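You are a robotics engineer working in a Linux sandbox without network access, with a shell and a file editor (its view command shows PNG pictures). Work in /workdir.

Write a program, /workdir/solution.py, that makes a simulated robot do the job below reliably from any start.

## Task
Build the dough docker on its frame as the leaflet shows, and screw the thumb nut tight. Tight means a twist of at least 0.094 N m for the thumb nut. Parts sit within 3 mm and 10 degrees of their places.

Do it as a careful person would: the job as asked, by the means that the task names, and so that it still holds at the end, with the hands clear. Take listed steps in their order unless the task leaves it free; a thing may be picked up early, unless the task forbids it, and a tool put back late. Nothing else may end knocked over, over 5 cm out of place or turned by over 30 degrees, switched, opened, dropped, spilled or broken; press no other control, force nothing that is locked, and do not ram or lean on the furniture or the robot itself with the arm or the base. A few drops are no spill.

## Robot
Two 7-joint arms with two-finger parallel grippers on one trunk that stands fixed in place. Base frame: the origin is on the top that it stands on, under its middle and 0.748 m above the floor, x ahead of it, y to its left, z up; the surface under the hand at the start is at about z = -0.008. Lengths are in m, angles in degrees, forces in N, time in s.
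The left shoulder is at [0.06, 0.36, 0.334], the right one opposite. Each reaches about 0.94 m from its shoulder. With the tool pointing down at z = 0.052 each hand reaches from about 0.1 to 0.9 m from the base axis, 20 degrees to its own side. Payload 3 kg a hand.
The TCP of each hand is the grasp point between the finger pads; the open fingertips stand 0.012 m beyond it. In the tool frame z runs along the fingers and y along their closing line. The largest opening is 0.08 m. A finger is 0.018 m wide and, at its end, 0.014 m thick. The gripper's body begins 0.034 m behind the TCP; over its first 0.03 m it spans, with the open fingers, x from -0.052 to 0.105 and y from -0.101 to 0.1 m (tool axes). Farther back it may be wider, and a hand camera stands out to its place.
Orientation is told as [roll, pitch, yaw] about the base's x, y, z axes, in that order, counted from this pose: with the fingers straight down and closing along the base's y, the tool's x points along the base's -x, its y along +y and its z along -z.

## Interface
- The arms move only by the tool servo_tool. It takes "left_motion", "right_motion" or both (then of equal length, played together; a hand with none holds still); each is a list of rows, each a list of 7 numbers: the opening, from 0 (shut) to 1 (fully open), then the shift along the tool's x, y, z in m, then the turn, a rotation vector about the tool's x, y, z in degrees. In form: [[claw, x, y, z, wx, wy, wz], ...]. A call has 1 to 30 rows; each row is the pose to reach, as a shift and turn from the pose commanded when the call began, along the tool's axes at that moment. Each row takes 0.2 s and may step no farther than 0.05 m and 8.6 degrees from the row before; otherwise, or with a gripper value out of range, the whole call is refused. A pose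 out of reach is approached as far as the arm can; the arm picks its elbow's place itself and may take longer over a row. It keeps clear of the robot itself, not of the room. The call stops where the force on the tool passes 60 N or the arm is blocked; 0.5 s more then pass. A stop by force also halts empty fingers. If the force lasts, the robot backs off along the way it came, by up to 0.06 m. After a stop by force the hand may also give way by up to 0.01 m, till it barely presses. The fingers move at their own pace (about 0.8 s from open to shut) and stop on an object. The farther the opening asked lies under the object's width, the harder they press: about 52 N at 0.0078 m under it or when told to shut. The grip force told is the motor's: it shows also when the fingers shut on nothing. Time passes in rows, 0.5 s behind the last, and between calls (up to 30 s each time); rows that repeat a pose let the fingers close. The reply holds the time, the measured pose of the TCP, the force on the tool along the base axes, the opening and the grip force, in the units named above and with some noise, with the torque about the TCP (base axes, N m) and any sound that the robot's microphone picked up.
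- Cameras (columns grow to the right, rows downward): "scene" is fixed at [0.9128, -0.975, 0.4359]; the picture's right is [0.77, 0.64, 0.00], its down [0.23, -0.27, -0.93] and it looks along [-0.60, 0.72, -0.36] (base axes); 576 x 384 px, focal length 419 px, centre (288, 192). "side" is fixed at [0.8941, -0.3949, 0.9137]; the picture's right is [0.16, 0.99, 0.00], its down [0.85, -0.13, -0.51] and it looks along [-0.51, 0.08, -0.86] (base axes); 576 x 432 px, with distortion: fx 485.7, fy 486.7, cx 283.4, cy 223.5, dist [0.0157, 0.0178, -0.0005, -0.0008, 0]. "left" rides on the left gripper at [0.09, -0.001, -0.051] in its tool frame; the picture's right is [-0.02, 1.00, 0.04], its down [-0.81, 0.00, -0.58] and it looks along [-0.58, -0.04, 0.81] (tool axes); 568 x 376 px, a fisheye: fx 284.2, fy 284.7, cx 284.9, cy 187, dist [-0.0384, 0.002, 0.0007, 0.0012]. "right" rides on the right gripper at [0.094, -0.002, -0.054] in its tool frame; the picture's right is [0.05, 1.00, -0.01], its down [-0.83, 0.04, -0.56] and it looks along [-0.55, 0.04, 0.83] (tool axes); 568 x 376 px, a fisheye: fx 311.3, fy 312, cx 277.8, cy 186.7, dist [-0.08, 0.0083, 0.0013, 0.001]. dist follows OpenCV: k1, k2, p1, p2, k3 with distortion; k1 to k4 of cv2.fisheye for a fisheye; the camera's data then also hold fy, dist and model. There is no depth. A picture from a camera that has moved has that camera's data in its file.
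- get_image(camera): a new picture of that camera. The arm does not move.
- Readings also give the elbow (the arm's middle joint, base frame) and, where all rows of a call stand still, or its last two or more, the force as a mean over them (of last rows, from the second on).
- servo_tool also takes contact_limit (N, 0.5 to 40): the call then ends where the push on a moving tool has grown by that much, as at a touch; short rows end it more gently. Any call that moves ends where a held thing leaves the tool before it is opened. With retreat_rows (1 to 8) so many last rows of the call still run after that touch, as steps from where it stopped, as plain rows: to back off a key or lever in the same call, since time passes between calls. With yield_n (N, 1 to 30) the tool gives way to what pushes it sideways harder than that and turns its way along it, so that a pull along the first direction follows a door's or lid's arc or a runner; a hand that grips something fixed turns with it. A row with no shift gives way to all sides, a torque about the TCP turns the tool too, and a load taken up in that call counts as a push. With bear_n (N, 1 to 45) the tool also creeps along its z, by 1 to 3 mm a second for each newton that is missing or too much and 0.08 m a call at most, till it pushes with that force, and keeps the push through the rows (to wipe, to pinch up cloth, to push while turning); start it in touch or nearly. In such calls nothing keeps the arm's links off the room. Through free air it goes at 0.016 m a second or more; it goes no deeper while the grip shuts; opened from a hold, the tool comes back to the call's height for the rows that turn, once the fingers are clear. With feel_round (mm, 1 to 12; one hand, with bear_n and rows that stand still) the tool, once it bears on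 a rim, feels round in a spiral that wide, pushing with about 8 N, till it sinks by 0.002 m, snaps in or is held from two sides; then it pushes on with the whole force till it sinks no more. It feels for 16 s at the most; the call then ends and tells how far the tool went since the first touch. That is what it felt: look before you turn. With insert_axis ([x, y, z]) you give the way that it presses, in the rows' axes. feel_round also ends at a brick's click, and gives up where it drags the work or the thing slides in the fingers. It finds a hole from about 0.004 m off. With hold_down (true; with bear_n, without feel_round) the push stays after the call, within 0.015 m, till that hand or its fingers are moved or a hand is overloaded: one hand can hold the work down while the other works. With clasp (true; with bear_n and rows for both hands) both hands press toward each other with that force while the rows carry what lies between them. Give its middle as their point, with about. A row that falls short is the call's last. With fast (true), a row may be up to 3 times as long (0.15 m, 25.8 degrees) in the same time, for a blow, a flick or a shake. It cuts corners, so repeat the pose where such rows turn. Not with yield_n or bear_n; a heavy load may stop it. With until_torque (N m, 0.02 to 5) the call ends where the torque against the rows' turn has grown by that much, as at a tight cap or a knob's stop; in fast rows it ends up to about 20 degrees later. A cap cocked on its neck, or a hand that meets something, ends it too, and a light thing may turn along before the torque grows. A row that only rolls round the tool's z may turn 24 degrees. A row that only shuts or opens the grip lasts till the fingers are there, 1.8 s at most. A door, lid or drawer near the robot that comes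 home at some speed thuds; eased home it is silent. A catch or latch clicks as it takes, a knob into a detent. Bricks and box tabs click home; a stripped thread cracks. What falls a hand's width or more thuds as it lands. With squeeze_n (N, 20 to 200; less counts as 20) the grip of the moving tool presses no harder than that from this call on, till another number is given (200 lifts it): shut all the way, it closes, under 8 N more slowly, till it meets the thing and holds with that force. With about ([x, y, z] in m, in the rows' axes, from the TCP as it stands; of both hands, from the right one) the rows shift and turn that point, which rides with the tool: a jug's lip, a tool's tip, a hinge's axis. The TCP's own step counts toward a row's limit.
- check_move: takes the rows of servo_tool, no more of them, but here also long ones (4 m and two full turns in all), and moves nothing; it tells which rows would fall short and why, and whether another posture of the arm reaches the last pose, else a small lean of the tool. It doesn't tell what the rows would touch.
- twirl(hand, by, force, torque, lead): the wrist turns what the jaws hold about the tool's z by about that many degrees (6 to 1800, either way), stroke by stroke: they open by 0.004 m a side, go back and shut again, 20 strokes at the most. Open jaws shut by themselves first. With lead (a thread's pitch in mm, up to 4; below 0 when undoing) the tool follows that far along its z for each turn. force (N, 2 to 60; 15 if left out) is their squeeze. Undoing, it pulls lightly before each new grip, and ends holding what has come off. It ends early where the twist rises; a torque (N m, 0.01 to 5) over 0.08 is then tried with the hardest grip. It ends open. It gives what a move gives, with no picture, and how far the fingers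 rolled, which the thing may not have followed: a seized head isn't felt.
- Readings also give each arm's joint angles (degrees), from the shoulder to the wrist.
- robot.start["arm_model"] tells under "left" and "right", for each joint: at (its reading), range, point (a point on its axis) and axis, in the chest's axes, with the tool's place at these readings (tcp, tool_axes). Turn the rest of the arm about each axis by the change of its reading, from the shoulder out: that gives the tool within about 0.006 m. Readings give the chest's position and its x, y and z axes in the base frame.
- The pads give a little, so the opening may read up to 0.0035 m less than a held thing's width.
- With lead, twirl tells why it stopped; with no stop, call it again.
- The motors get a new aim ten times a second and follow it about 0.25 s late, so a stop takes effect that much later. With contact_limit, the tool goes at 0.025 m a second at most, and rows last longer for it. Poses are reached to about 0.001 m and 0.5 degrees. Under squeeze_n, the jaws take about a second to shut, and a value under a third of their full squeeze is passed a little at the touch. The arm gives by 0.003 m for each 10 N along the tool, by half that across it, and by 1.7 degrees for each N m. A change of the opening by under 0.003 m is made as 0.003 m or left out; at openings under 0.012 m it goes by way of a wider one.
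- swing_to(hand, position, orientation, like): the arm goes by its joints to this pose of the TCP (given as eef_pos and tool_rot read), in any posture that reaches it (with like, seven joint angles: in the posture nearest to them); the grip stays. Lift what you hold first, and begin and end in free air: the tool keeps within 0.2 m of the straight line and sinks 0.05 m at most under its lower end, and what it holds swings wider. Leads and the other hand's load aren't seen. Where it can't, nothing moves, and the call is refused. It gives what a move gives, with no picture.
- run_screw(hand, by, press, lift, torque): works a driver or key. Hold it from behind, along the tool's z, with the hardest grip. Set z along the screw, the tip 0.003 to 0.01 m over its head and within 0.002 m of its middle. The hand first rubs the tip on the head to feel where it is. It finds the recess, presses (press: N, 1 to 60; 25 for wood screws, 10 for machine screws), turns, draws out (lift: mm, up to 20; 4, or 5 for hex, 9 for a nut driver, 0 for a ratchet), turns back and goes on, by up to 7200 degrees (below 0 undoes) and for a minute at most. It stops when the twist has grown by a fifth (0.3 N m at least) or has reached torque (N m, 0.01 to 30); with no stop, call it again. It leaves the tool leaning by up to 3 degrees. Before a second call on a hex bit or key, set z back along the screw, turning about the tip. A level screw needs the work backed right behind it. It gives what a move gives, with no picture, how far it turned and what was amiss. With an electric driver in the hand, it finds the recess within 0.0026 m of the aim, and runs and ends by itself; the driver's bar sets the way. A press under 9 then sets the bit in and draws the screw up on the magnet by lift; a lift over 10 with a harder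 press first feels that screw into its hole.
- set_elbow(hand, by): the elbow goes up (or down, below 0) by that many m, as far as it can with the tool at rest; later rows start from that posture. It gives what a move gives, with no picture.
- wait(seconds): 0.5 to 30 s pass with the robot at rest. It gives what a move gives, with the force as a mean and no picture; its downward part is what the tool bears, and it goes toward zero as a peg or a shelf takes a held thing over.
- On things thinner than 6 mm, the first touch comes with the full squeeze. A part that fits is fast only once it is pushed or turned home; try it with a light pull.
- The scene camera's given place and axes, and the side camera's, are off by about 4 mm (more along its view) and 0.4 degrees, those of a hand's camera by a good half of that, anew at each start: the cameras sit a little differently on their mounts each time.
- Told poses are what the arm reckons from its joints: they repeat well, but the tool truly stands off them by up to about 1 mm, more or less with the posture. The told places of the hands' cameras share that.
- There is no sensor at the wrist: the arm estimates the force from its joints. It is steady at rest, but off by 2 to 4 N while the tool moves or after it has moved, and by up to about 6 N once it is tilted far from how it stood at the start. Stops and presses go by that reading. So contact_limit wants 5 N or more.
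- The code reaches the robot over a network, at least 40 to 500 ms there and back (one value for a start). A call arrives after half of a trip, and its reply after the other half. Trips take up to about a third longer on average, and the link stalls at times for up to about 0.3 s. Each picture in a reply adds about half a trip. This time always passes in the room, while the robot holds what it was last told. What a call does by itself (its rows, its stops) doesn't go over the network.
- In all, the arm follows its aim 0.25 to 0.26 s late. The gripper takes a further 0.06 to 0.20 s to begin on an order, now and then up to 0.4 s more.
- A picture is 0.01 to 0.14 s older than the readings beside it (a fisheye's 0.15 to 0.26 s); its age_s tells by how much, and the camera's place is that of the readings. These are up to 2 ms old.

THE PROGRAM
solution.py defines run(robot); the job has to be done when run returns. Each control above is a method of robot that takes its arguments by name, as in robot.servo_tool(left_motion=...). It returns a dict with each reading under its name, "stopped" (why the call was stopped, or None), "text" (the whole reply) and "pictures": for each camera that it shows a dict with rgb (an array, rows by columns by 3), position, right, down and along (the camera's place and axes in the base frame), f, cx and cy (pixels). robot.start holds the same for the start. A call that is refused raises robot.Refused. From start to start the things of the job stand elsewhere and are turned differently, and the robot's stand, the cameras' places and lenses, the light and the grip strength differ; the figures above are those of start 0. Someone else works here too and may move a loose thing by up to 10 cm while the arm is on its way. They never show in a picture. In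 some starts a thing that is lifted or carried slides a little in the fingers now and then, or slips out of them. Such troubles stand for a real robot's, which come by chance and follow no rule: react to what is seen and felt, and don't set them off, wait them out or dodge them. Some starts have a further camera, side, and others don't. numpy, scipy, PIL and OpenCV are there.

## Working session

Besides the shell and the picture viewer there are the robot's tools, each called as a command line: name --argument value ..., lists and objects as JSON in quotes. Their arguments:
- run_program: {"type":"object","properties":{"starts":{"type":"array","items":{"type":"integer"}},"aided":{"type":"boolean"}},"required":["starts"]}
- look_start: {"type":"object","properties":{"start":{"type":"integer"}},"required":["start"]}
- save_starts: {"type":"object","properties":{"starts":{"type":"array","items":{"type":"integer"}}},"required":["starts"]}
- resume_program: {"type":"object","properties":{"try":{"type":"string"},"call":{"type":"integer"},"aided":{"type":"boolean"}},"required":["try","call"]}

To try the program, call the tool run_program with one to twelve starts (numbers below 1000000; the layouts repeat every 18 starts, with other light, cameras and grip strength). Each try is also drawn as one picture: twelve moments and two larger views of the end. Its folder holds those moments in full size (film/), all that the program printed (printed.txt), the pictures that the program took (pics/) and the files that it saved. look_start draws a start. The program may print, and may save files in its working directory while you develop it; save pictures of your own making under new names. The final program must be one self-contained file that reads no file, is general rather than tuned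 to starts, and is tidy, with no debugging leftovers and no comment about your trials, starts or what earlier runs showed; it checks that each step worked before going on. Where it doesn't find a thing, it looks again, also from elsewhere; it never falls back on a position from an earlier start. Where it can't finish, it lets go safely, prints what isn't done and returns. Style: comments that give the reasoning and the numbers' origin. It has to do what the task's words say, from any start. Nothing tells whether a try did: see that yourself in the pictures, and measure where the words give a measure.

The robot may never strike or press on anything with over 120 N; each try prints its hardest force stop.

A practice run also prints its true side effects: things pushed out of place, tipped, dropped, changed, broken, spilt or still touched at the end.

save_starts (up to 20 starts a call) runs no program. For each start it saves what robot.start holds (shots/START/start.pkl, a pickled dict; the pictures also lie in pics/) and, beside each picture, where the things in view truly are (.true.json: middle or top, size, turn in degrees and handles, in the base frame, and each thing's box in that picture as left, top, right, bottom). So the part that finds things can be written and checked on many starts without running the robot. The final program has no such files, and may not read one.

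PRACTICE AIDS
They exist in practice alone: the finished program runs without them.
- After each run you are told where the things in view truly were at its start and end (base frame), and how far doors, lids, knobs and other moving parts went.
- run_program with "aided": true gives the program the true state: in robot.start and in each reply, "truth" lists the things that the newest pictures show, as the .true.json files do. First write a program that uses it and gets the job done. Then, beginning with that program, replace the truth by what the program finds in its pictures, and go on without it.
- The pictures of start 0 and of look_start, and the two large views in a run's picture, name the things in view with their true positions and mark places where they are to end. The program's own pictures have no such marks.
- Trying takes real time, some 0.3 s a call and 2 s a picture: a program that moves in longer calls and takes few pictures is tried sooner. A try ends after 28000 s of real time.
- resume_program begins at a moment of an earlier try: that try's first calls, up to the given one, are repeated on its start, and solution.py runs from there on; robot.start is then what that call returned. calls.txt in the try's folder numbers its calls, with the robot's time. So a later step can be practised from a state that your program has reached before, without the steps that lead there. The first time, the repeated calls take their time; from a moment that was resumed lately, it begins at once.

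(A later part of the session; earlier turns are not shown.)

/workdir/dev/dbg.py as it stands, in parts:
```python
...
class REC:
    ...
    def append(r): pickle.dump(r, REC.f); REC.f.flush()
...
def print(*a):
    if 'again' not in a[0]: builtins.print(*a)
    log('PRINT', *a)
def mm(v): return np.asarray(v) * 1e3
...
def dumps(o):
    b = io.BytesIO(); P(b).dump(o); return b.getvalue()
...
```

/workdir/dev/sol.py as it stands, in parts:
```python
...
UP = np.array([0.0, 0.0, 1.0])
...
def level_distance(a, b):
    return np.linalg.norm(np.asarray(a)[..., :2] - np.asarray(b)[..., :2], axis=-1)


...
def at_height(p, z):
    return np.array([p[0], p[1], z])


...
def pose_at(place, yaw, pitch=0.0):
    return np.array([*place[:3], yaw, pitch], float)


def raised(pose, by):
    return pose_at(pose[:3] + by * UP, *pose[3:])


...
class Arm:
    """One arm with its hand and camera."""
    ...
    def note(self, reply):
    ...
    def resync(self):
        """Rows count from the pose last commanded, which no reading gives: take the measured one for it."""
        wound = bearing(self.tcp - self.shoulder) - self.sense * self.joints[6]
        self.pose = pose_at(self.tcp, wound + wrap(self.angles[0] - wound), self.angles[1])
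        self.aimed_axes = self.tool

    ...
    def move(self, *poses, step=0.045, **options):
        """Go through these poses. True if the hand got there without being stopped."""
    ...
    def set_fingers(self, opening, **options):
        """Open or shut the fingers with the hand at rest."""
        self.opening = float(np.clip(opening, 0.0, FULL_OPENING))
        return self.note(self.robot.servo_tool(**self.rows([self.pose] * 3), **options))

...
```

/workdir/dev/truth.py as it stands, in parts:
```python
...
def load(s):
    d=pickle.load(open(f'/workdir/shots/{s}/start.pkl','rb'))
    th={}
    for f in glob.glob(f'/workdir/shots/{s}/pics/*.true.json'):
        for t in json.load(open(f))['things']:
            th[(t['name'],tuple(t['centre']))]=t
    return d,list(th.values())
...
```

```bash
cd /workdir/dev; cat src/20_views.py src/47_eye.py
```

```text
# ---------------------------------------------------------------------------
# Pictures, and fitting outlines to them
# ---------------------------------------------------------------------------

def sample(image, uv):
    """The image at these pixels, interpolated; zero outside."""
    flat = np.asarray(uv, np.float32).reshape(-1, 2)
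    count = len(flat)
    # cv2.remap takes maps of under 32767 entries a side, so fold the list.
    folded = np.zeros((-(-count // 1024) * 1024, 2), np.float32)
    folded[:count] = flat
    out = cv2.remap(image, folded.reshape(-1, 1024, 2), None, cv2.INTER_LINEAR)
    return out.reshape(len(folded), -1)[:count].reshape(np.shape(uv)[:-1] + image.shape[2:])


class View:
    """A picture with its camera's place and lens."""

    def __init__(self, picture, tcp=None, tool=None):
        self.position = np.array(picture["position"], float)
        self.axes = np.array([picture[k] for k in ("right", "down", "along")], float)
        self.focal = np.array([picture["f"], picture.get("fy", picture["f"])], float)
        self.centre = np.array([picture["cx"], picture["cy"]], float)
        self.dist = picture.get("dist")
        self.fisheye = picture.get("model") == "fisheye"
        self.rgb, self.materials = np.asarray(picture["rgb"]), None
        rgb = self.rgb.astype(np.float32)
        # For edges, hue counts more than brightness, which glints and shadows change as well.
        grey = rgb.mean(-1, keepdims=True)
        mixed = (0.5 * grey + 1.5 * (rgb - grey)) / max(float(np.median(rgb)), 20.0)
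        self.smooth = cv2.GaussianBlur(mixed, (0, 0), 0.6)
        self.valid = np.zeros(rgb.shape[:2], np.float32)
        self.valid[2:-2, 2:-2] = 1.0
        if self.fisheye:        # the corners lie outside the lens's circle
            rows, columns = np.indices(rgb.shape[:2])
            radius = np.hypot(columns - self.centre[0], rows - self.centre[1])
            self.valid[radius > 0.485 * rgb.shape[1]] = 0.0
        self.tcp, self.tool = tcp, tool     # the hand's pose, for a hand's camera

    def project(self, points):
        x, y, z = np.moveaxis((np.asarray(points) - self.position) @ self.axes.T, -1, 0)
        k = self.dist
        if self.fisheye:
            r = np.maximum(np.hypot(x, y), 1e-9)
            t = np.minimum(np.arctan2(r, z), 1.5)
            t2 = t * t
            gain = t * (1 + t2 * (k[0] + t2 * (k[1] + t2 * (k[2] + t2 * k[3])))) / r
            a, b = x * gain, y * gain
        else:
            z = np.maximum(z, 1e-6)
            a, b = np.clip(x / z, -1.2, 1.2), np.clip(y / z, -1.2, 1.2)
            if k is not None:
                r2 = a * a + b * b
                gain = 1 + r2 * (k[0] + r2 * (k[1] + r2 * k[4]))
                a, b = (a * gain + 2 * k[2] * a * b + k[3] * (r2 + 2 * a * a),
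                        b * gain + 2 * k[3] * a * b + k[2] * (r2 + 2 * b * b))
        return np.stack([a, b], -1) * self.focal + self.centre

    def read(self, image, points):
        """The image at these places in the room, and whether each is in sight."""
        pieces = np.array_split(points, 1 + points.size // 60000)       # to spare memory
        uv = np.concatenate([self.project(piece).astype(np.float32) for piece in pieces])
        return sample(image, uv), sample(self.valid, uv) > 0.99

    def hide(self, corners):
        """Mark as out of sight what a convex body with these corners covers."""
        hull = cv2.convexHull(np.round(self.project(corners)).astype(np.int32))
        cv2.fillConvexPoly(self.valid, hull, 0.0)

    def hide_balls(self, centres, radii):
        """The same for balls."""
        rays = centres - self.position
        distances = np.linalg.norm(rays, axis=1)
        ahead = rays @ self.axes[2] > 0.2 * distances
        sizes = self.focal[0] * np.arcsin(np.minimum(radii / distances, 0.8))
        for (u, v), size in zip(self.project(centres[ahead]), sizes[ahead]):
            cv2.circle(self.valid, (round(u), round(v)), round(size), 0.0, -1)

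    def outline(self, edges):
        """Pixels and unit normals of edges, given as pairs of points."""
        uv = self.project(edges)
        along = unit(uv[..., 1, :] - uv[..., 0, :])
        return uv[..., 0, :], along[..., ::-1] * [1.0, -1.0]

    def contrast(self, uv, normal):
        """How much the colour changes across an edge at these pixels."""
        step = sample(self.smooth, uv + 0.8 * normal) - sample(self.smooth, uv - 0.8 * normal)
        return np.linalg.norm(step, axis=-1) * (sample(self.valid, uv) > 0.99)


def segment(a, b, count):
    """A straight edge as pairs: a point on it, and one a little farther along it."""
    a, b = np.asarray(a, float), np.asarray(b, float)
    t = np.linspace(0, 1, count)[:, None] + [0.0, 0.01]
    return a + t[..., None] * (b - a)


def arc(centre, radius, first, last, count):
    """A level arc as such pairs."""
    return centre + radius * heading(np.linspace(first, last, count)[:, None] + [0.0, 0.5])


def edge_score(view, edges):
    """0 to 1: how well outlines (one to a row of the first axes) lie on edges in the picture."""
    strength = view.contrast(*view.outline(edges))
    return np.mean(strength / (strength + 0.15), -1)


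def fit_edges(views, model, guess, spread, reaches=(3.0, 2.0, 1.5, 1.5)):
    """Refine a model's parameters till its outline lies on the pictures' edges.

    model(parameters, view) gives the edges; spread is how far each parameter is
    expected to lie from the guess. Each round looks so many pixels to either side
    of the outline for the strongest change of colour, then takes a least-squares
    step in which points that disagree with the rest count for little.
    Gives the parameters and how much was found of what is in sight of the outline.
    """
    guess, spread = np.asarray(guess, float), np.asarray(spread, float)
    x = guess.copy()
    for reach in reaches:
        steps = span(reach, 0.125)
        slopes, offsets, strengths, in_sight = [], [], [], 0
        for view in views:
            uv, normal = view.outline(model(x, view))
            in_sight += sample(view.valid, uv).sum()
            profile = view.contrast(uv[:, None] + steps[:, None] * normal[:, None], normal[:, None])
            best = ndimage.gaussian_filter1d(profile, 2.0, axis=1, mode="nearest").argmax(1)
            inside = (best > 0) & (best < len(steps) - 1)
            offsets.append(steps[best])
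            strengths.append(profile.max(1) * inside)
            nudged = [view.project(model(x + 0.02 * d, view)[:, 0]) for d in np.diag(spread)]
            slopes.append(np.sum((np.array(nudged) - uv) * normal, -1).T / 0.02)
        slope, offset, strength = np.vstack(slopes), np.hstack(offsets), np.hstack(strengths)
        trust = strength ** 2 / (strength ** 2 + 0.08 ** 2)     # 0.08: about twice the grain
        step = np.zeros(len(x))
        for tolerance in (reach, reach / 2, 0.5, 0.5):
            weight = 4.0 * trust / (1 + ((offset - slope @ step) / tolerance) ** 2) ** 2
            step = np.linalg.solve(slope.T * weight @ slope + np.eye(len(x)),
                                   slope.T @ (weight * offset) - (x - guess) / spread)
        x += step * spread
    return x, float(trust @ (np.abs(offset - slope @ step) < 0.75) / max(in_sight, len(trust) / 2))


# ---------------------------------------------------------------------------
# The hand's camera
# ---------------------------------------------------------------------------

def pad_edges(_eye):
    """Edges of the two black pads of the open hand (tool frame, measured in its pictures)."""
    one = np.concatenate([
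        segment([0.009, 0.0495, -0.0035], [0.009, 0.0495, 0.008], 12),
        segment([0.009, 0.0415, 0.0095], [0.009, 0.0485, 0.0095], 10),
        segment([-0.009, 0.0415, -0.0051], [-0.009, 0.0465, -0.0051], 8),
        segment([-0.009, 0.0405, -0.0041], [-0.009, 0.0405, -0.0011], 4)])
    return np.concatenate([one, one * [1, -1, 1]])


def camera_offset(shots):
    """How far a hand's camera truly sits from its told place, in the tool frame.

    The told place is some millimetres out, more than a bore's play on the axle.
    The pads stand beside the grasp point, so once they are seen where they are,
    so is everything near the fingers.
    """
    views = []
    for picture, tcp, tool in shots:
        view = View(picture)
        view.position, view.axes = (view.position - tcp) @ tool, view.axes @ tool
        views.append(view)
    pads = fit_shape(views, pad_edges, np.zeros(3), np.eye(3), 1.0,
                     trials(span(0.009, 0.0015), span(0.008, 0.0005), span(0.009, 0.0005)), shift=[0.004] * 3)
    if pads.share < 0.4:
        raise Retry("a hand's camera did not show its fingers")
    return -pads.place


def hand_view(picture, tcp, tool, opening, offset):
    """A hand camera's view from its corrected place, without what the hand covers."""
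    view = View(picture, tcp, tool)
    view.position = view.position + tool @ offset
    for y in np.arange(-0.1, 0.1, 0.02):        # the palm, in slices since the lens bends its edge
        view.hide(tcp + lattice([-0.02, 0.02], [y, y + 0.02], [-0.08, -0.033]) @ tool.T)
    for side in (-1, 1):
        inner = side * opening / 2
        pad = lattice([-0.009, 0.009], inner + side * np.array([-0.0005, 0.016]), [-0.005, 0.011])
        root = lattice([-0.011, 0.011], inner + side * np.array([0.016, 0.03]), [-0.034, -0.022])
        view.hide(tcp + pad @ tool.T)
        view.hide(tcp + np.vstack([root, lattice([-0.009, 0.009], [inner + side * 0.006,
                                                 inner + side * 0.016], [-0.004])]) @ tool.T)
    return view
```

```bash
cd /workdir/dev; cat > t_431.py <<'E'
import cv2, numpy as np
rows=[]
for run,ns in (('039_start431',(600,602,614,616)),('039_start431',(625,627,638,640)),('039_start434',(666,668,679,681)),('039_start434',(690,692,695,697))):
    r=[]
    for n in ns:
        im=cv2.imread(f'../runs/{run}/pics/{n}_right.png')[40:280,130:430]
        im=cv2.resize(im,None,fx=1.5,fy=1.5,interpolation=cv2.INTER_CUBIC); cv2.putText(im,str(n),(5,20),0,.6,(0,0,255),2); r.append(im)
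    rows.append(np.hstack(r))
cv2.imwrite('../view/a.png',np.vstack(rows))
E
python3 t_431.py; cat rec.py truth.py; cat ../runs/039_start431/printed.txt | head -3
```

```text
from sol import *; import pickle
np.set_printoptions(precision=1, suppress=True, linewidth=200)
def unpack(a):
    if isinstance(a,list): return [unpack(b) for b in a]
    if isinstance(a,tuple) and isinstance(a[0],str):
        if a[0]=='VIEW':
            _,pic,tcp,tool,op,off,truth,call=a
            v=View(pic) if op is None else hand_view(pic,tcp,tool,op,off)
            v.truth=truth; v.call=call; v.rgb=np.asarray(pic['rgb']); v.picture=pic; v.opening=op; v.offset=off; return v
        if a[0]=='KIND': return [k for k in KINDS if k.name==a[1]][0]
        cls=globals()[a[0]]; o=cls.__new__(cls); o.__dict__.update({k:unpack(v) for k,v in a[1].items()}); return o
    return a
def records(run,name=None):
    import glob
    f=open(glob.glob(f'/workdir/runs/{run}*/rec.pkl')[0],'rb')
    while f.peek(1):
        o=pickle.load(f)
        for r in o if isinstance(o,list) else [o]:
            if name in(None,r[0]): yield r[0],unpack(r[1]),unpack(r[2])
def thing(v,name,near=None):
    ts=[t for t in v.truth or [] if t['name']==name]
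    return ts and (ts[0] if near is None else min(ts,key=lambda t:np.linalg.norm(np.array(t['centre'])-near)))
def crop(v,centre,half,zoom,edges=(),rot=True):
    u=v.project(centre); M=np.array([[zoom,0,(half-u[0])*zoom],[0,zoom,(half-u[1])*zoom]],float)
    im=cv2.warpAffine(v.rgb[:,:,::-1].copy(),M,(2*half*zoom,2*half*zoom),flags=cv2.INTER_CUBIC)
    for e,c in zip(edges,[(0,255,0),(0,0,255),(255,0,255)]):
        for p in v.project(e[:,0] if e.ndim==3 else e): cv2.circle(im,tuple(np.round(M@[*p,1]).astype(int)),1,c,-1)
    return cv2.rotate(im,cv2.ROTATE_180) if rot else im
def posed(fit,fn,v): return fit.place+fit.scale*fn((v.position-fit.place)@fit.axes/fit.scale)@fit.axes.T
def true_frame(v):
    t=thing(v,'docker frame'); k=t['size'][0]/.2105
    return at_height(np.array(t['centre'])-heading(t['yaw'])*.0958*k,t['foot_top_z'][1]),k,t['yaw']
R14=['014_start%d'%s for s in(18,19,20,21,22,23,24,25,26,29,30,31)]
def views_of(run,last=10**9,first=1):
    from truth import runpics,load
    ps=runpics(run); d=load(int(run.split('start')[1]))[0]; out=[]
    for p in ps:
        n,cam=p['name'].split('_')
        if not first<=int(n)<=last: continue
        if cam in('left','right'):
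            q=View(d['pictures'][cam]); v=View(p); T0=tool_axes(*d[cam+'_tool_rot'][::-1]); tool=v.axes.T@q.axes@T0; tcp=v.position-tool@((q.position-d[cam+'_eef_pos'])@T0)
            v=hand_view(p,tcp,tool,.08,np.zeros(3))
        else: v=View(p)
        v.rgb=p['rgb']; out.append(v)
    return out
import pickle, json, glob, os
def load(s):
    d=pickle.load(open(f'/workdir/shots/{s}/start.pkl','rb'))
    th={}
    for f in glob.glob(f'/workdir/shots/{s}/pics/*.true.json'):
        for t in json.load(open(f))['things']:
            th[(t['name'],tuple(t['centre']))]=t
    return d,list(th.values())
def starts(): return sorted(int(x) for x in os.listdir('/workdir/shots'))
import numpy as np, cv2
def runpics(run):
    out=[]
    for f in sorted(glob.glob(f'/workdir/runs/{run}/pics/*.png'),key=lambda f:(int(os.path.basename(f).split('_')[0]),f)):
        p=json.load(open(f[:-4]+'.json'))
        for k in('position','right','down','along','dist'):
            if k in p: p[k]=np.array(p[k])
        p['rgb']=np.ascontiguousarray(cv2.imread(f)[:,:,::-1]); p['name']=os.path.basename(f)[:-4]; out.append(p)
    return out
Trying again: the thumb nut was not seen on the axle.
Trying again: the thumb nut is no longer where it was.
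Trying again: the thumb nut is no longer where it was.
```

View /workdir/view/a.png

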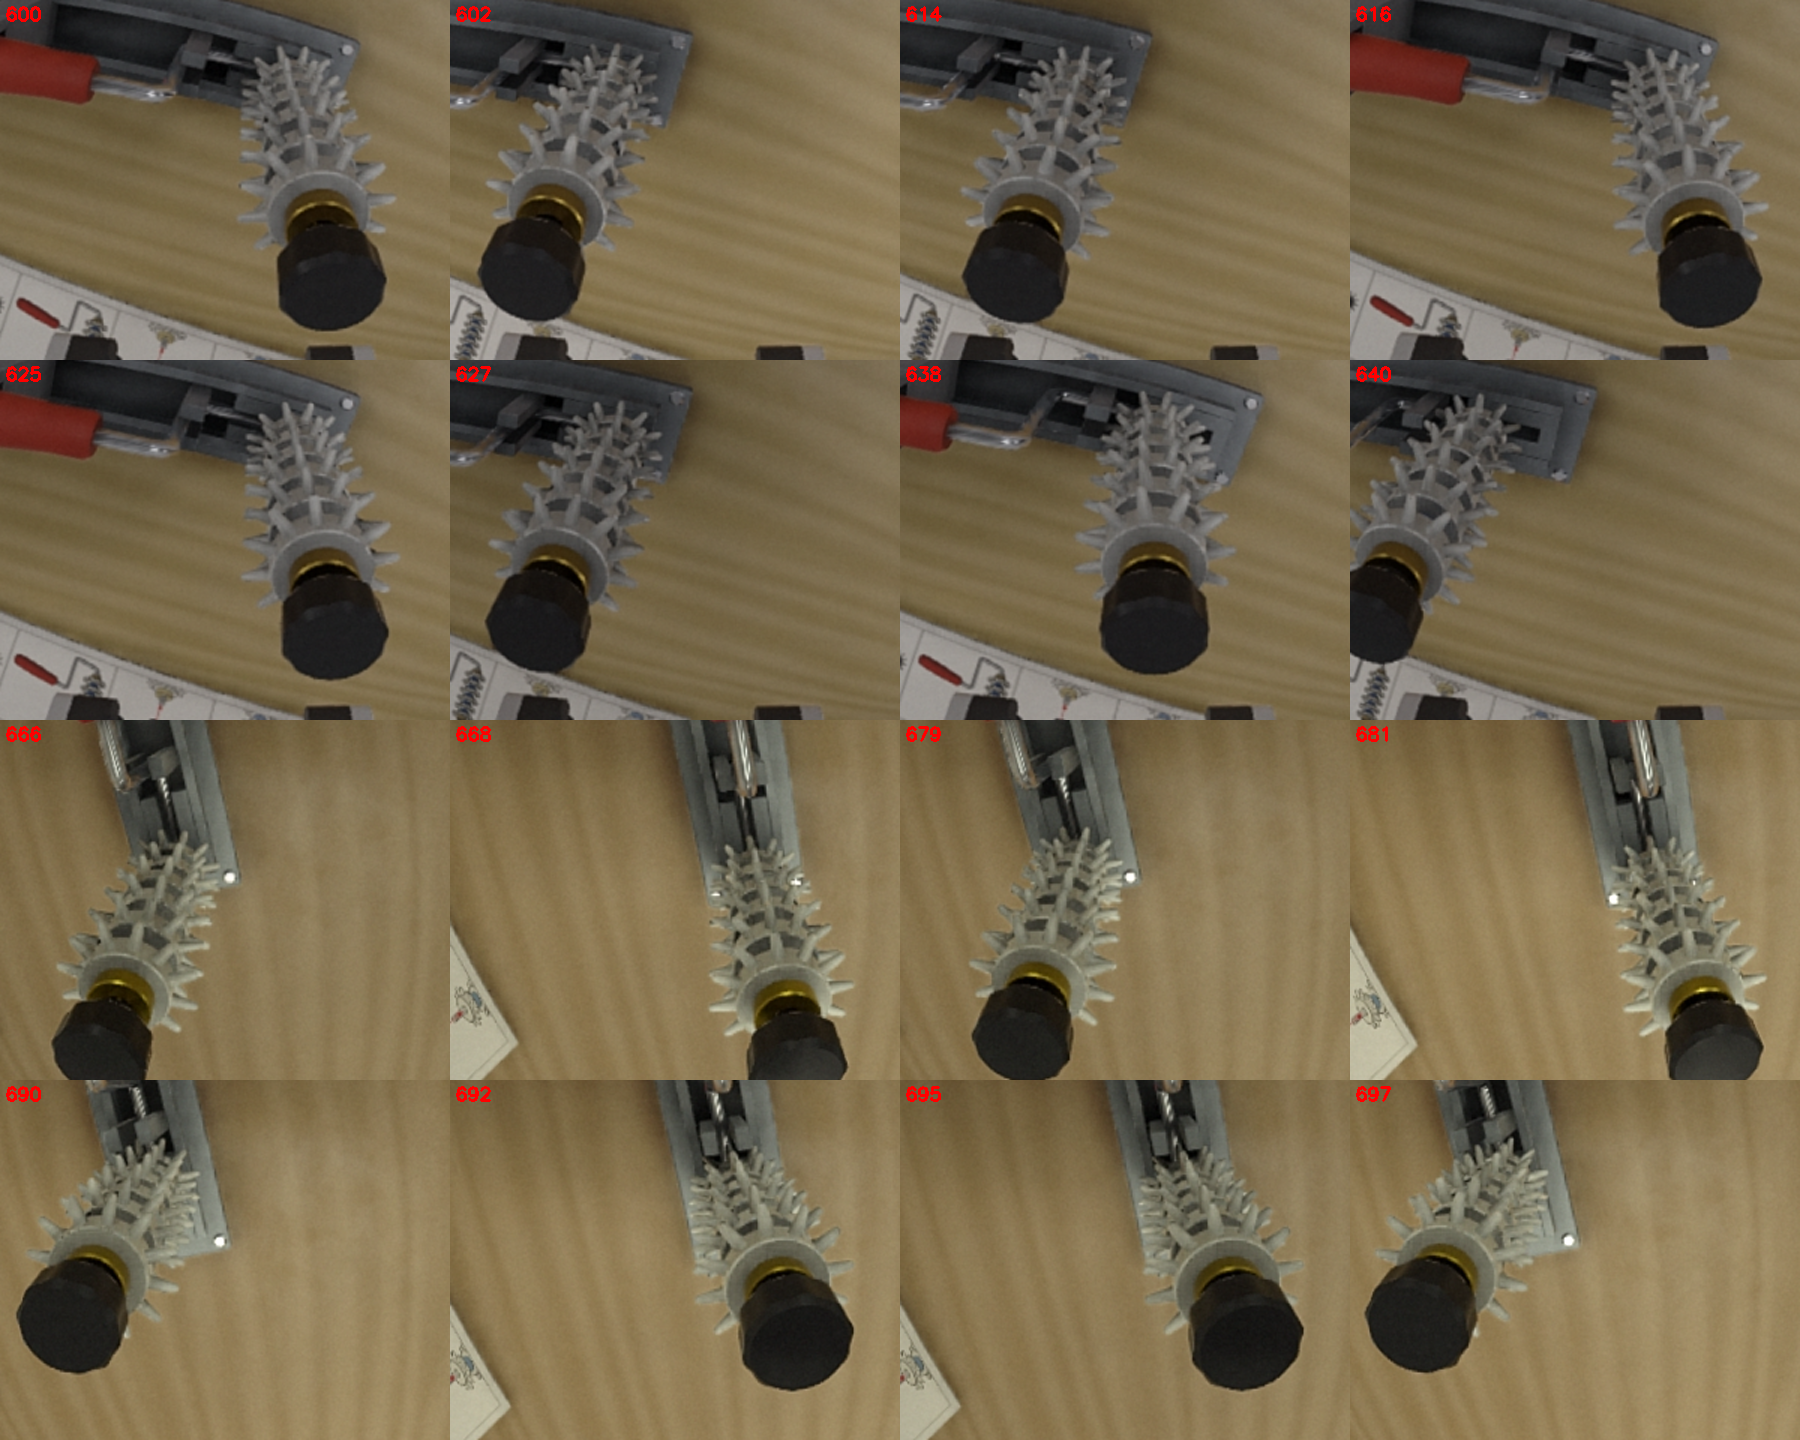

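```bash
cd /workdir; grep -h "twirl" runs/034_start30[1-6]/log.txt | cut -c1-420 | sed 's/{.*}//' 
```

```text
[587 1061]   twirl  [ 352.6 -277.4  186.1] F [1.3, 0.9, 0.9] T [-0.04, 0.1, -0.14] w 0.0462 ['fingers rolled'] fingers rolled: 1030.0 | strokes: 7
[600 1149]   twirl  [ 350.9 -278.2  179.7] F [0.2, 0.8, 0.1] T [-0.14, -0.07, -0.12] w 0.0455 ['fingers rolled'] fingers rolled: 1070.0 | strokes: 7
[613 1182]   twirl  [ 351.9 -277.4  179.7] F [0.0, 0.5, 1.8] T [0.02, 0.04, -0.07] w 0.0468 ['fingers rolled'] fingers rolled: 19.0 | strokes: 2 | stopped: the twist at the wrist rose to the torque asked for
[626 1212]   twirl  [ 350.8 -278.2  179.7] F [1.1, 1.3, 1.0] T [-0.19, 0.08, 0.01] w 0.0456 ['fingers rolled'] fingers rolled: 18.0 | strokes: 2 | stopped: the twist at the wrist rose to the torque asked for
[519 975]   twirl  [472.1 283.3 180. ] F [-2.0, -0.2, 0.3] T [0.09, -0.3, 0.04] w 0.0448 ['fingers rolled'] fingers rolled: 1000.0 | strokes: 7
[531 1072]   twirl  [473.8 281.6 175. ] F [0.5, -0.5, 0.2] T [0.12, 0.07, 0.07] w 0.0454 ['fingers rolled'] fingers rolled: 929.0 | strokes: 8 | stopped: the twist at the wrist rose to the torque asked for
[543 1100]   twirl  [474.9 283.9 175.6] F [-1.9, -0.6, 1.3] T [0.01, -0.17, 0.15] w 0.0461 ['fingers rolled'] fingers rolled: 11.0 | strokes: 2 | stopped: the twist at the wrist rose to the torque asked for
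[530 882]   twirl  [ 390.5 -197.3  175.9] F [-1.7, -0.1, -0.7] T [0.09, -0.08, -0.1] w 0.0429 ['fingers rolled'] fingers rolled: 1030.0 | strokes: 7
[543 959]   twirl  [ 388.9 -196.3  171.7] F [-0.1, 0.7, -0.2] T [0.03, -0.07, 0.03] w 0.0425 ['fingers rolled'] fingers rolled: 753.0 | strokes: 7 | stopped: the twist at the wrist rose to the torque asked for
[554 983]   twirl  [ 388.9 -192.9  172.1] F [-0.8, -1.2, -0.2] T [0.24, 0.0, -0.08] w 0.0429 ['fingers rolled'] fingers rolled: 2.0 | strokes: 2 | stopped: the twist at the wrist rose to the torque asked for
[630 1179]   twirl  [ 338.5 -161.4  170.4] F [0.8, -1.9, -2.1] T [0.19, -0.02, -0.03] w 0.0426 ['fingers rolled'] fingers rolled: 1050.0 | strokes: 7
[642 1265]   twirl  [ 340.6 -163.4  166.4] F [0.6, -1.4, -3.2] T [0.14, 0.02, -0.02] w 0.0423 ['fingers rolled'] fingers rolled: 1090.0 | strokes: 7
[654 1322]   twirl  [ 339.8 -162.3  166.4] F [2.1, -0.6, -3.5] T [-0.04, 0.22, -0.06] w 0.0426 ['fingers rolled'] fingers rolled: 381.0 | strokes: 5 | stopped: the twist at the wrist rose to the torque asked for
[665 1349]   twirl  [ 340.4 -162.1  165.9] F [0.6, -0.7, -3.3] T [0.11, 0.02, 0.06] w 0.0435 ['fingers rolled'] fingers rolled: 2.0 | strokes: 2 | stopped: the twist at the wrist rose to the torque asked for
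[541 948]   twirl  [ 389.2 -161.5  180.4] F [-0.9, 1.5, -0.8] T [-0.19, -0.15, 0.04] w 0.0456 ['fingers rolled'] fingers rolled: 1040.0 | strokes: 7
[554 1036]   twirl  [ 386.7 -163.9  177.5] F [0.6, 1.8, 0.4] T [-0.14, 0.16, 0.06] w 0.0465 ['fingers rolled'] fingers rolled: 1080.0 | strokes: 7
[566 1071]   twirl  [ 387.5 -163.5  177.5] F [1.0, -0.3, 1.0] T [0.12, 0.06, 0.1] w 0.0454 ['fingers rolled'] fingers rolled: 59.0 | strokes: 2 | stopped: the twist at the wrist rose to the torque asked for
[577 1097]   twirl  [ 387.6 -162.5  176.9] F [1.2, 2.4, 0.7] T [-0.17, 0.03, 0.1] w 0.0462 ['fingers rolled'] fingers rolled: 2.0 | strokes: 2 | stopped: the twist at the wrist rose to the torque asked for
[559 1168]   twirl  [ 369.7 -223.2  168.9] F [0.0, 1.1, -0.2] T [-0.25, 0.05, 0.05] w 0.0433 ['fingers rolled'] fingers rolled: 1040.0 | strokes: 7
[571 1243]   twirl  [ 370.5 -224.   165.8] F [-0.3, -1.1, -0.2] T [0.11, 0.14, -0.04] w 0.0435 ['fingers rolled'] fingers rolled: 672.0 | strokes: 6 | stopped: the twist at the wrist rose to the torque asked for
[582 1276]   twirl  [ 370.3 -224.7  167. ] F [0.6, -0.8, -0.8] T [-0.08, 0.28, 0.01] w 0.0443 ['fingers rolled'] fingers rolled: 8.0 | strokes: 2 | stopped: the twist at the wrist rose to the torque asked for
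```

```bash
cd /workdir; sed -n 570,586p runs/039_start431/calls.txt; echo; sed -n 622,636p runs/039_start434/calls.txt; cat dev/src/60_arm.py
```

```text
570 1126.3 s servo_tool
571 1126.8 s get_image
572 1128.3 s servo_tool
573 1128.8 s get_image
574 1131.5 s servo_tool
575 1134.2 s servo_tool
576 1135.5 s servo_tool
577 1137.2 s servo_tool
578 1181.2 s twirl
579 1182.8 s servo_tool
580 1186.1 s servo_tool
581 1186.3 s check_move
582 1187.4 s servo_tool
583 1188.0 s get_image
584 1189.4 s servo_tool
585 1189.9 s get_image
586 1191.5 s check_move

622 1074.7 s servo_tool
623 1075.0 s get_image
624 1076.2 s servo_tool
625 1076.6 s get_image
626 1079.2 s servo_tool
627 1081.8 s servo_tool
628 1082.8 s servo_tool
629 1105.0 s twirl
630 1106.3 s servo_tool
631 1110.5 s servo_tool
632 1110.5 s check_move
633 1111.5 s servo_tool
634 1111.9 s get_image
635 1113.1 s servo_tool
636 1113.5 s get_image
# ---------------------------------------------------------------------------
# The arms. A pose is [x, y, z, yaw, pitch]; its yaw is not wrapped, so that it
# also tells how far the wrist is wound.
# ---------------------------------------------------------------------------

FULL_OPENING = 0.08
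FINGERTIP, FINGER_HALF_WIDTH = 0.0124, 0.009
# From the arm model: the wrist's middle lies behind the grasp point and beside the tool's axis.
WRIST_BACK, WRIST_ASIDE, UPPER_ARM, FOREARM = 0.207, 0.088, 0.3266, 0.3928
CRANKS = (-14.6, 12.1, 0.0)     # the links' own axes, against the lines from joint to joint


def pose_at(place, yaw, pitch=0.0):
    return np.array([*place[:3], yaw, pitch], float)


def raised(pose, by):
    return pose_at(pose[:3] + by * UP, *pose[3:])


def shifted(pose, by):
    """The pose, moved along its own tool axes."""
    return pose_at(pose[:3] + tool_axes(*pose[3:]) @ by, *pose[3:])


def steps_between(poses, length, angle):
    """Poses along the lines from one pose to the next, no farther apart than this."""
    steps = []
    for a, b in zip(poses, poses[1:]):
        count = max(np.linalg.norm(b[:3] - a[:3]) / length, np.linalg.norm(b[3:] - a[3:]) / angle, 1)
        steps.extend(np.linspace(a, b, int(np.ceil(count)) + 1)[1:])
    return np.array(steps)


class Arm:
    """One arm with its hand and camera."""

    def __init__(self, robot, side):
        self.robot, self.side = robot, side
        model = robot.start["arm_model"][side]
        self.shoulder = np.add(robot.start["chest position"], model["point"][0])
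        self.sense = np.sign(model["axis"][0][2])       # one arm counts its turning joints the other way
        # The last joint turns against the first. This is its middle, as a yaw from the arm's own bearing.
        self.unwound = -self.sense * np.mean(model["range"][6])
        self.opening = FULL_OPENING     # as asked; self.width is as measured
        self.offset = None              # of the camera
        self.trim = np.zeros(3)         # what the axle has shown that camera to be off by
        self.parked = False
        self.by_wall = False            # whether its elbow could get as far as the wall
        self.note(robot.start)
        self.resync()
        camera = View(robot.start["pictures"][side])
        self.mount = (camera.position - self.tcp) @ self.tool, camera.axes @ self.tool

    def note(self, reply):
        self.tcp = np.array(reply[self.side + "_eef_pos"], float)
        self.angles = np.array(reply[self.side + "_tool_rot"][::-1], float)
        self.tool = tool_axes(*self.angles)
        self.force = np.array(reply[self.side + "_force"], float)
        self.width = reply[self.side + "_grip_width"]
        self.joints = reply[self.side + "_joint angles"]
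        self.stopped = reply.get("stopped")
        return reply

    def resync(self):
        """Rows count from the pose last commanded, which no reading gives: take the measured one for it."""
        wound = bearing(self.tcp - self.shoulder) - self.sense * self.joints[6]
        self.pose = pose_at(self.tcp, wound + wrap(self.angles[0] - wound), self.angles[1])
        self.aimed_axes = self.tool

    def easy_yaw(self, place):
        """The yaw that leaves the wrist in the middle of its range at this place."""
        return bearing(place[..., :3] - self.shoulder) + self.unwound

    def within(self, place, least, most):
        """The nearest place at that height whose level distance from the shoulder lies between these."""
        reach = np.clip(level_distance(place, self.shoulder), least, most)
        return at_height(self.shoulder + reach * heading(bearing(place[:3] - self.shoulder)), place[2])

    def posture(self, poses):
        """Where the wrist and the elbow stand at these poses, with the elbow up."""
        along = tool_axes(poses[:, 3], poses[:, 4])[:, :, 2]
        behind = poses[:, :3] - WRIST_BACK * along
        inward = heading(bearing(self.shoulder - behind))
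        wrist = behind + WRIST_ASIDE * unit(inward - np.sum(inward * along, 1, keepdims=True) * along)
        line = wrist - self.shoulder
        length = np.linalg.norm(line, axis=1, keepdims=True)
        ahead = np.clip((length ** 2 + UPPER_ARM ** 2 - FOREARM ** 2) / (2 * length), -UPPER_ARM, UPPER_ARM)
        upward = unit(UP - line * line[:, 2:] / length ** 2)
        return wrist, self.shoulder + ahead * unit(line) + np.sqrt(UPPER_ARM ** 2 - ahead ** 2) * upward

    def bends(self, poses):
        """The angles of joints 2, 4 and 6 in that posture, and the bearing of the arm."""
        wrist, elbow = self.posture(poses)
        outward = bearing(wrist - self.shoulder)
        links = np.array([elbow - self.shoulder, wrist - elbow, tool_axes(poses[:, 3], poses[:, 4])[:, :, 2]])
        slopes = np.degrees(np.arctan2(np.sum(links * heading(outward), -1), links[..., 2])).T + CRANKS
        return wrap(np.diff(slopes, prepend=0.0) - 60) + 60, outward

    def forearm(self, poses):
        """For each pose, the forearm and the wrist as balls: their centres and radii.

        They grow toward the elbow, which may have drifted by some 6 cm. The wrist's motor bulges
        out toward the other arm, and swings about the tool's axis when the arm is tightly folded.
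        """
        radii = np.array([*np.linspace(0.12, 0.06, 6), 0.06, 0.06, 0.06, 0.06, 0.06])
        for pose, wrist, elbow, fold in zip(poses, *self.posture(poses), self.bends(poses)[0][:, 1]):
            along = tool_axes(*pose[3:])[:, 2]
            behind = pose[:3] - WRIST_BACK * along
            bulge = wrist + 0.085 * self.sense * unit(np.cross(along, wrist - behind))
            swings = np.interp(fold, (160, 172), (10, 40)) * np.outer([-1, 0, 1], along)
            yield np.vstack([np.linspace(elbow, wrist, 6), (wrist + behind) / 2, 0.7 * bulge + 0.3 * elbow,
                             behind + turn_by(swings) @ (bulge - behind)]), radii

    def may_reach(self, poses):
        """A quick test by the joints' ranges; can_follow has the last word.
        A tightly folded arm throws its elbow about, which will not do beside the wall."""
        _, elbow, wrist = self.bends(poses)[0].T
        return ((elbow > 43) & (elbow < (153 if self.by_wall else 180)) & (wrist > -20)
                & (np.abs(poses[:, 3] - self.easy_yaw(poses)) < 145))

    def straight(self):
        """Whether the elbow stands about where posture() has it."""
        return abs(self.joints[2]) < (8 if self.by_wall else 15)

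    def cramped(self):
        """Whether the arm is folded nearly to its stop, or has its elbow thrown out sideways."""
        return self.joints[3] > 166 or abs(self.joints[2]) > 60

    def rows(self, poses):
        rows, turn = [], np.zeros(3)
        for pose in poses:
            nearest = Rotation.from_matrix(self.aimed_axes.T @ tool_axes(*pose[3:])).as_rotvec(degrees=True)
            # Past half a turn, the short way round would wind the wrist the wrong way.
            turn = min((nearest, nearest - 360 * unit(nearest)), key=lambda way: np.linalg.norm(way - turn))
            shift = self.aimed_axes.T @ (pose[:3] - self.pose[:3])
            rows.append([float(value) for value in (self.opening / FULL_OPENING, *shift, *turn)])
        return {self.side + "_motion": rows}

    def can_follow(self, poses):
        """Whether the robot says that the arm gets through these poses, clear of itself."""
        steps = steps_between([self.pose, *poses], 0.12, 45)
        steps = steps[np.linspace(0, len(steps) - 1, min(len(steps), 30)).round().astype(int)]
        return "every row is in reach" in self.robot.check_move(**self.rows(steps))["text"]

    def move(self, *poses, step=0.045, **options):
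        """Go through these poses. True if the hand got there without being stopped."""
        steps = steps_between([self.pose, *poses, poses[-1]], step, 8.0)
        for batch in np.array_split(steps, -(-len(steps) // 21)):       # 21 rows stay under half a turn
            self.note(self.robot.servo_tool(**self.rows(batch), **options))
            self.pose, self.aimed_axes = batch[-1], tool_axes(*batch[-1, 3:])
            short = (np.linalg.norm(self.tcp - self.pose[:3]) > 0.006
                     or np.linalg.norm(self.tool - self.aimed_axes) > 0.08)
            if self.stopped or short:
                self.resync()
                return False
        return True

    def straighten(self):
        """With the hand upright and at rest, bring the elbow back to its place.
        Rows let the upper arm twist, which would take the elbow sideways into the room."""
        if self.straight():
            return
        ((shoulder, elbow, wrist),), (outward,) = self.bends(self.pose[None])
        like = [self.sense * outward, shoulder, 0, elbow, 0, wrist, self.sense * (outward - self.pose[3])]
        with suppress(self.robot.Refused):
            self.note(self.robot.swing_to(hand=self.side, position=self.pose[:3].tolist(),
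                                          orientation=[0, 0, float(wrap(self.pose[3]))],
                                          like=[float(angle) for angle in like]))
            self.resync()

    def set_fingers(self, opening, **options):
        """Open or shut the fingers with the hand at rest."""
        self.opening = float(np.clip(opening, 0.0, FULL_OPENING))
        return self.note(self.robot.servo_tool(**self.rows([self.pose] * 3), **options))

    def picture(self):
        """A picture with the hand's place and axes. These follow from the camera's, which are
        newer than the last move's readings: the hand settles by another half millimetre."""
        time.sleep(0.35)    # a picture is up to 0.26 s older than the place that is told with it
        picture = self.robot.get_image(camera=self.side)["pictures"][self.side]
        self.tool = np.transpose([picture[axis] for axis in ("right", "down", "along")]) @ self.mount[1]
        self.tcp = picture["position"] - self.tool @ self.mount[0]
        return picture, self.tcp, self.tool

    def look(self):
        return hand_view(*self.picture(), self.width, self.offset)
```

```bash
cd /workdir; for s in 301 302 303 304 305 306 307 308; do grep -hE "twirl|TRUE depth" runs/034_start$s/log.txt | sed -E 's/.*twirl.*fingers rolled:/  rolled/; s/.*(depth [0-9.]+ TRUE)/\1/; s/stopped: the twist at the wrist rose to the//' | tr '\n' ';' | sed 's/frame yaw[^;]*;/;/g'; echo; done
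cat > solution.py <<'E'
def run(robot):
    print(robot.start["text"])
    r = robot.twirl(hand="right", by=1800, force=20, torque=0.3, lead=1.25)
    print(r["text"])
E
```

```text
  rolled 1030.0 | strokes: 7;depth 7.5 TRUE depth 9.0 yaw -76.0 ;  rolled 1070.0 | strokes: 7;depth 11.2 TRUE depth 12.0 yaw -69.0 ;  rolled 19.0 | strokes: 2 |  torque asked for;depth 11.5 TRUE depth 12.0 yaw -80.0 ;  rolled 18.0 | strokes: 2 |  torque asked for;depth 11.5 TRUE depth 12.0 yaw -79.0 ;
  rolled 1000.0 | strokes: 7;depth 7.4 TRUE depth 9.0 yaw -37.0 ;  rolled 929.0 | strokes: 8 |  torque asked for;depth 11.0 TRUE depth 12.0 yaw 122.0 ;  rolled 11.0 | strokes: 2 |  torque asked for;depth 11.6 TRUE depth 12.0 yaw 120.0 ;
  rolled 1030.0 | strokes: 7;depth 8.8 TRUE depth 9.0 yaw 15.0 ;  rolled 753.0 | strokes: 7 |  torque asked for;depth 11.2 TRUE depth 11.0 yaw -16.0 ;  rolled 2.0 | strokes: 2 |  torque asked for;depth 11.5 TRUE depth 11.0 yaw -13.0 ;
  rolled 1050.0 | strokes: 7;depth 4.6 TRUE depth 6.0 yaw -49.0 ;  rolled 1090.0 | strokes: 7;depth 8.3 TRUE depth 10.0 yaw -58.0 ;  rolled 381.0 | strokes: 5 |  torque asked for;depth 9.6 TRUE depth 11.0 yaw -67.0 ;  rolled 2.0 | strokes: 2 |  torque asked for;depth 9.8 TRUE depth 11.0 yaw -66.0 ;
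  rolled 1040.0 | strokes: 7;depth 7.3 TRUE depth 9.0 yaw -126.0 ;  rolled 1080.0 | strokes: 7;depth 10.8 TRUE depth 12.0 yaw -126.0 ;  rolled 59.0 | strokes: 2 |  torque asked for;depth 11.3 TRUE depth 12.0 yaw -166.0 ;  rolled 2.0 | strokes: 2 |  torque asked for;depth 11.4 TRUE depth 13.0 yaw -165.0 ;
  rolled 1040.0 | strokes: 7;depth 8.3 TRUE depth 9.0 yaw 169.0 ;  rolled 672.0 | strokes: 6 |  torque asked for;depth 10.7 TRUE depth 11.0 yaw 173.0 ;  rolled 8.0 | strokes: 2 |  torque asked for;depth 10.7 TRUE depth 12.0 yaw 173.0 ;
  rolled 1010.0 | strokes: 7;depth 6.3 TRUE depth 7.0 yaw -47.0 ;  rolled 1050.0 | strokes: 7;depth 9.6 TRUE depth 10.0 yaw -18.0 ;  rolled 295.0 | strokes: 4 |  torque asked for;depth 11.0 TRUE depth 11.0 yaw 64.0 ;  rolled 2.0 | strokes: 2 |  torque asked for;depth 10.8 TRUE depth 11.0 yaw 64.0 ;
  rolled 1050.0 | strokes: 7;depth 7.6 TRUE depth 9.0 yaw 125.0 ;  rolled 939.0 | strokes: 9 |  torque asked for;depth 11.3 TRUE depth 12.0 yaw -77.0 ;  rolled 11.0 | strokes: 2 |  torque asked for;depth 11.3 TRUE depth 12.0 yaw -76.0 ;
```

resume_program --try "039_start434" --call 628 --aided true

```text
start 434: the program ran to its end; ended at 1105 s after 1 calls; force stops 0; side effects: the hand isn't clear of pricker nut; picture: runs/040_start434/film.png
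truly, at the start (base frame, m): end bush middle [0.329, -0.065, 0.001], turned -99.0 degrees; spiked disc middle [0.273, -0.19, 0.002], turned -95.0 degrees; spacer middle [0.455, -0.154, 0.002], turned 7.0 degrees; spiked disc middle [0.441, 0.189, 0.002], turned -125.0 degrees; spacer middle [0.494, -0.43, 0.002], turned -27.0 degrees; spiked disc middle [0.118, -0.063, 0.002], turned -19.0 degrees; spacer middle [0.333, -0.487, 0.002], turned -8.0 degrees; spiked disc middle [0.451, -0.035, 0.002], turned -46.0 degrees; spacer middle [0.259, -0.269, 0.002], turned 104.0 degrees; spiked disc middle [0.533, -0.264, 0.002], turned -22.0 degrees; spacer middle [0.336, -0.436, 0.002], turned 48.0 degrees; spiked disc middle [0.265, -0.445, 0.002], turned 90.0 degrees; end bush middle [0.564, -0.155, 0.001], turned -12.0 degrees; thumb nut middle [0.517, 0.078, 0.007], turned 137.0 degrees; docker frame middle [0.399, -0.259, 0.088], turned -86.0 degrees; leaflet middle [0.715, -0.21, 0.124], turned -81.0 degrees
truly, at the end (base frame, m): end bush middle [0.393, -0.192, 0.033], turned 7.0 degrees; spiked disc middle [0.393, -0.192, 0.042], turned -53.0 degrees; spacer middle [0.393, -0.192, 0.052], turned -156.0 degrees; spiked disc middle [0.391, -0.192, 0.122], turned -53.0 degrees; spacer middle [0.391, -0.192, 0.112], turned -25.0 degrees; spiked disc middle [0.39, -0.192, 0.142], turned -142.0 degrees; spacer middle [0.391, -0.192, 0.132], turned 11.0 degrees; spiked disc middle [0.393, -0.192, 0.062], turned -53.0 degrees; spacer middle [0.392, -0.192, 0.072], turned 92.0 degrees; spiked disc middle [0.392, -0.192, 0.082], turned 37.0 degrees; spacer middle [0.392, -0.192, 0.092], turned 96.0 degrees; spiked disc middle [0.391, -0.192, 0.102], turned 128.0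 degrees; end bush middle [0.39, -0.192, 0.151], turned 46.0 degrees; thumb nut middle [0.39, -0.192, 0.168], turned -78.0 degrees; docker frame middle [0.4, -0.285, 0.088], turned -85.0 degrees; leaflet middle [0.715, -0.21, 0.124], turned -81.0 degrees
t: 1082.8
left_eef_pos: [0.2097, 0.6201, 0.6198]
left_tool_rot: [0.1, 0.2, 15.3]
left_force: [1.3, -1.0, 1.0]
left_ft_torque: [0.2, 0.18, 0.01]
left_grip_width: 0.08
left_finger_force: 0.0
left_joint angles: [-58.9, -38.0, -0.6, 110.7, -0.6, 107.4, -44.2]
left_elbow: [-0.008, 0.25, 0.6341]
right_eef_pos: [0.3899, -0.165, 0.1714]
right_tool_rot: [0.3, 0.0, 80.0]
right_force: [0.9, -1.7, 0.7]
right_ft_torque: [0.02, -0.11, 0.02]
right_grip_width: 0.0437
right_finger_force: 0.0
right_joint angles: [11.4, -11.4, 20.4, 158.5, 7.8, 32.7, -55.1]
right_elbow: [0.0671, -0.329, 0.6591]
right joints allow a turn about the tool's z of: [210.0, -160.0]
chest position: [0.0, 0.0002, 0.3339]
chest axes: [[1.0, 0.0, 0.0], [0.0, 1.0, 0.0], [0.0, 0.0, 1.0]]
t: 1105.0
left_eef_pos: [0.2096, 0.6201, 0.6198]
left_tool_rot: [0.1, 0.2, 15.3]
left_force: [1.3, -0.9, 1.0]
left_mean force: [1.29, -0.95, 1.03]
left_ft_torque: [0.21, 0.18, 0.03]
left_grip_width: 0.08
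left_finger_force: 0.0
left_joint angles: [-58.8, -38.0, -0.6, 110.7, -0.6, 107.4, -44.2]
left_elbow: [-0.008, 0.25, 0.6341]
right_eef_pos: [0.3888, -0.1624, 0.1673]
right_tool_rot: [-0.2, 0.3, -51.8]
right_force: [2.4, -2.3, 0.9]
right_mean force: [2.38, -2.33, 0.86]
right_ft_torque: [0.04, 0.08, 0.06]
right_grip_width: 0.0
right_finger_force: 34.4
right_joint angles: [-3.4, -12.3, 36.9, 158.4, 14.2, 32.5, 72.6]
right_elbow: [0.06, -0.31, 0.6569]
chest position: [0.0, 0.0002, 0.3339]
chest axes: [[1.0, 0.0, 0.0], [0.0, 1.0, 0.0], [0.0, 0.0, 1.0]]
fingers rolled: 141.0
strokes: 2
stopped: the grip shut on nothing
```

```bash
cd /workdir/dev; cat build.py; grep -n "def grip_pose" -A14 src/70_room.py; cat > x_roll.py <<'E'
def _run(robot):
    robot.start.setdefault('arm_model', AM)
    robot.start['pictures'] = robot.get_image(camera='right')['pictures']
    arm = Arm(robot, 'right'); arm.opening = .046; home = arm.pose.copy(); rng = np.random.default_rng(0)
    def nut():
        robot.get_image(camera='right'); return [t for t in STATE['truth'] if t['name'] == 'thumb nut'][0]
    for force in FORCES:
        for dyaw in (0, -30, -60, -90, -120, -150):
            arm.opening = .046
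            arm.move(pose_at(at_height(arm.tcp, home[2] + .05), arm.pose[3]), step=.02); arm.move(pose_at(raised(home, .05), home[3] + dyaw)); arm.resync()
            t = nut(); p = at_height(t['centre'], home[2]) + [*rng.normal(0, .0007, 2), 0]
            arm.move(pose_at(p + .05 * UP, arm.pose[3]), pose_at(p, arm.pose[3]), step=.01); arm.resync()
            if level_distance(p, home) > .004:
                arm.set_fingers(0, squeeze_n=30); arm.move(pose_at(home, arm.pose[3]), step=.002); arm.set_fingers(.046); t = nut()
            r = arm.note(robot.twirl(hand='right', by=450, force=force, torque=.3, lead=1.25)); arm.resync(); u = nut()
            builtins.print(force, dyaw, 'rolled', r['fingers rolled'], 'moved', mm(np.subtract(u['centre'], t['centre'])), 'hand', mm(arm.tcp - p), 'turned', u['yaw'] - t['yaw'], (r['stopped'] or '')[-22:])
E
python3 - <<'E'
import pickle
d=pickle.load(open('/workdir/shots/2/start.pkl','rb'))
import numpy as np, json
open('x_am.py','w').write('AM = '+json.dumps(d['arm_model'],default=lambda o:o.tolist())+'\nFORCES=(60,40,20)\n')
E
python3 build.py dbg.py x_am.py x_roll.py; tail -c 1500 ../solution.py | head -5
```

```text
import glob,sys
src=''.join(open(f).read() for f in sorted(glob.glob('/workdir/dev/src/*.py'))).rstrip()+'\n'
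open('/workdir/dev/sol.py','w').write(src)
if len(sys.argv)>1:
    extra='' if sys.argv[1]=='final' else '\n\n'+''.join(open('/workdir/dev/'+f).read() for f in sys.argv[1:])
    open('/workdir/solution.py','w').write(src+extra)
188:def grip_pose(place, yaw, pitch):
189-    """The pose that grips a part here, with the fingers' lowest corner 1 mm over the table."""
190-    lean = np.radians(abs(pitch))
191-    return pose_at(place + (FINGERTIP * np.cos(lean) + FINGER_HALF_WIDTH * np.sin(lean) + 0.001) * UP, yaw, pitch)
192-
193-
194-def hover_over(grip):
195-    return shifted(grip, [0, 0, -HOVER])
196-
197-
198-def opening_for(kind):
199-    """7 mm to spare at either side of a part."""
200-    return 2 * kind.radius + 0.014
201-
202-
 false, false, false, false], "tcp": [0.4233, -0.3825, 0.0796], "tool_axes": [[-1.0, 0.0004, -0.0006], [0.0004, 1.0, 0.0001], [0.0006, 0.0001, -1.0]]}}
FORCES=(60,40,20)
def _run(robot):
    robot.start.setdefault('arm_model', AM)
    robot.start['pictures'] = robot.get_image(camera='right')['pictures']
```

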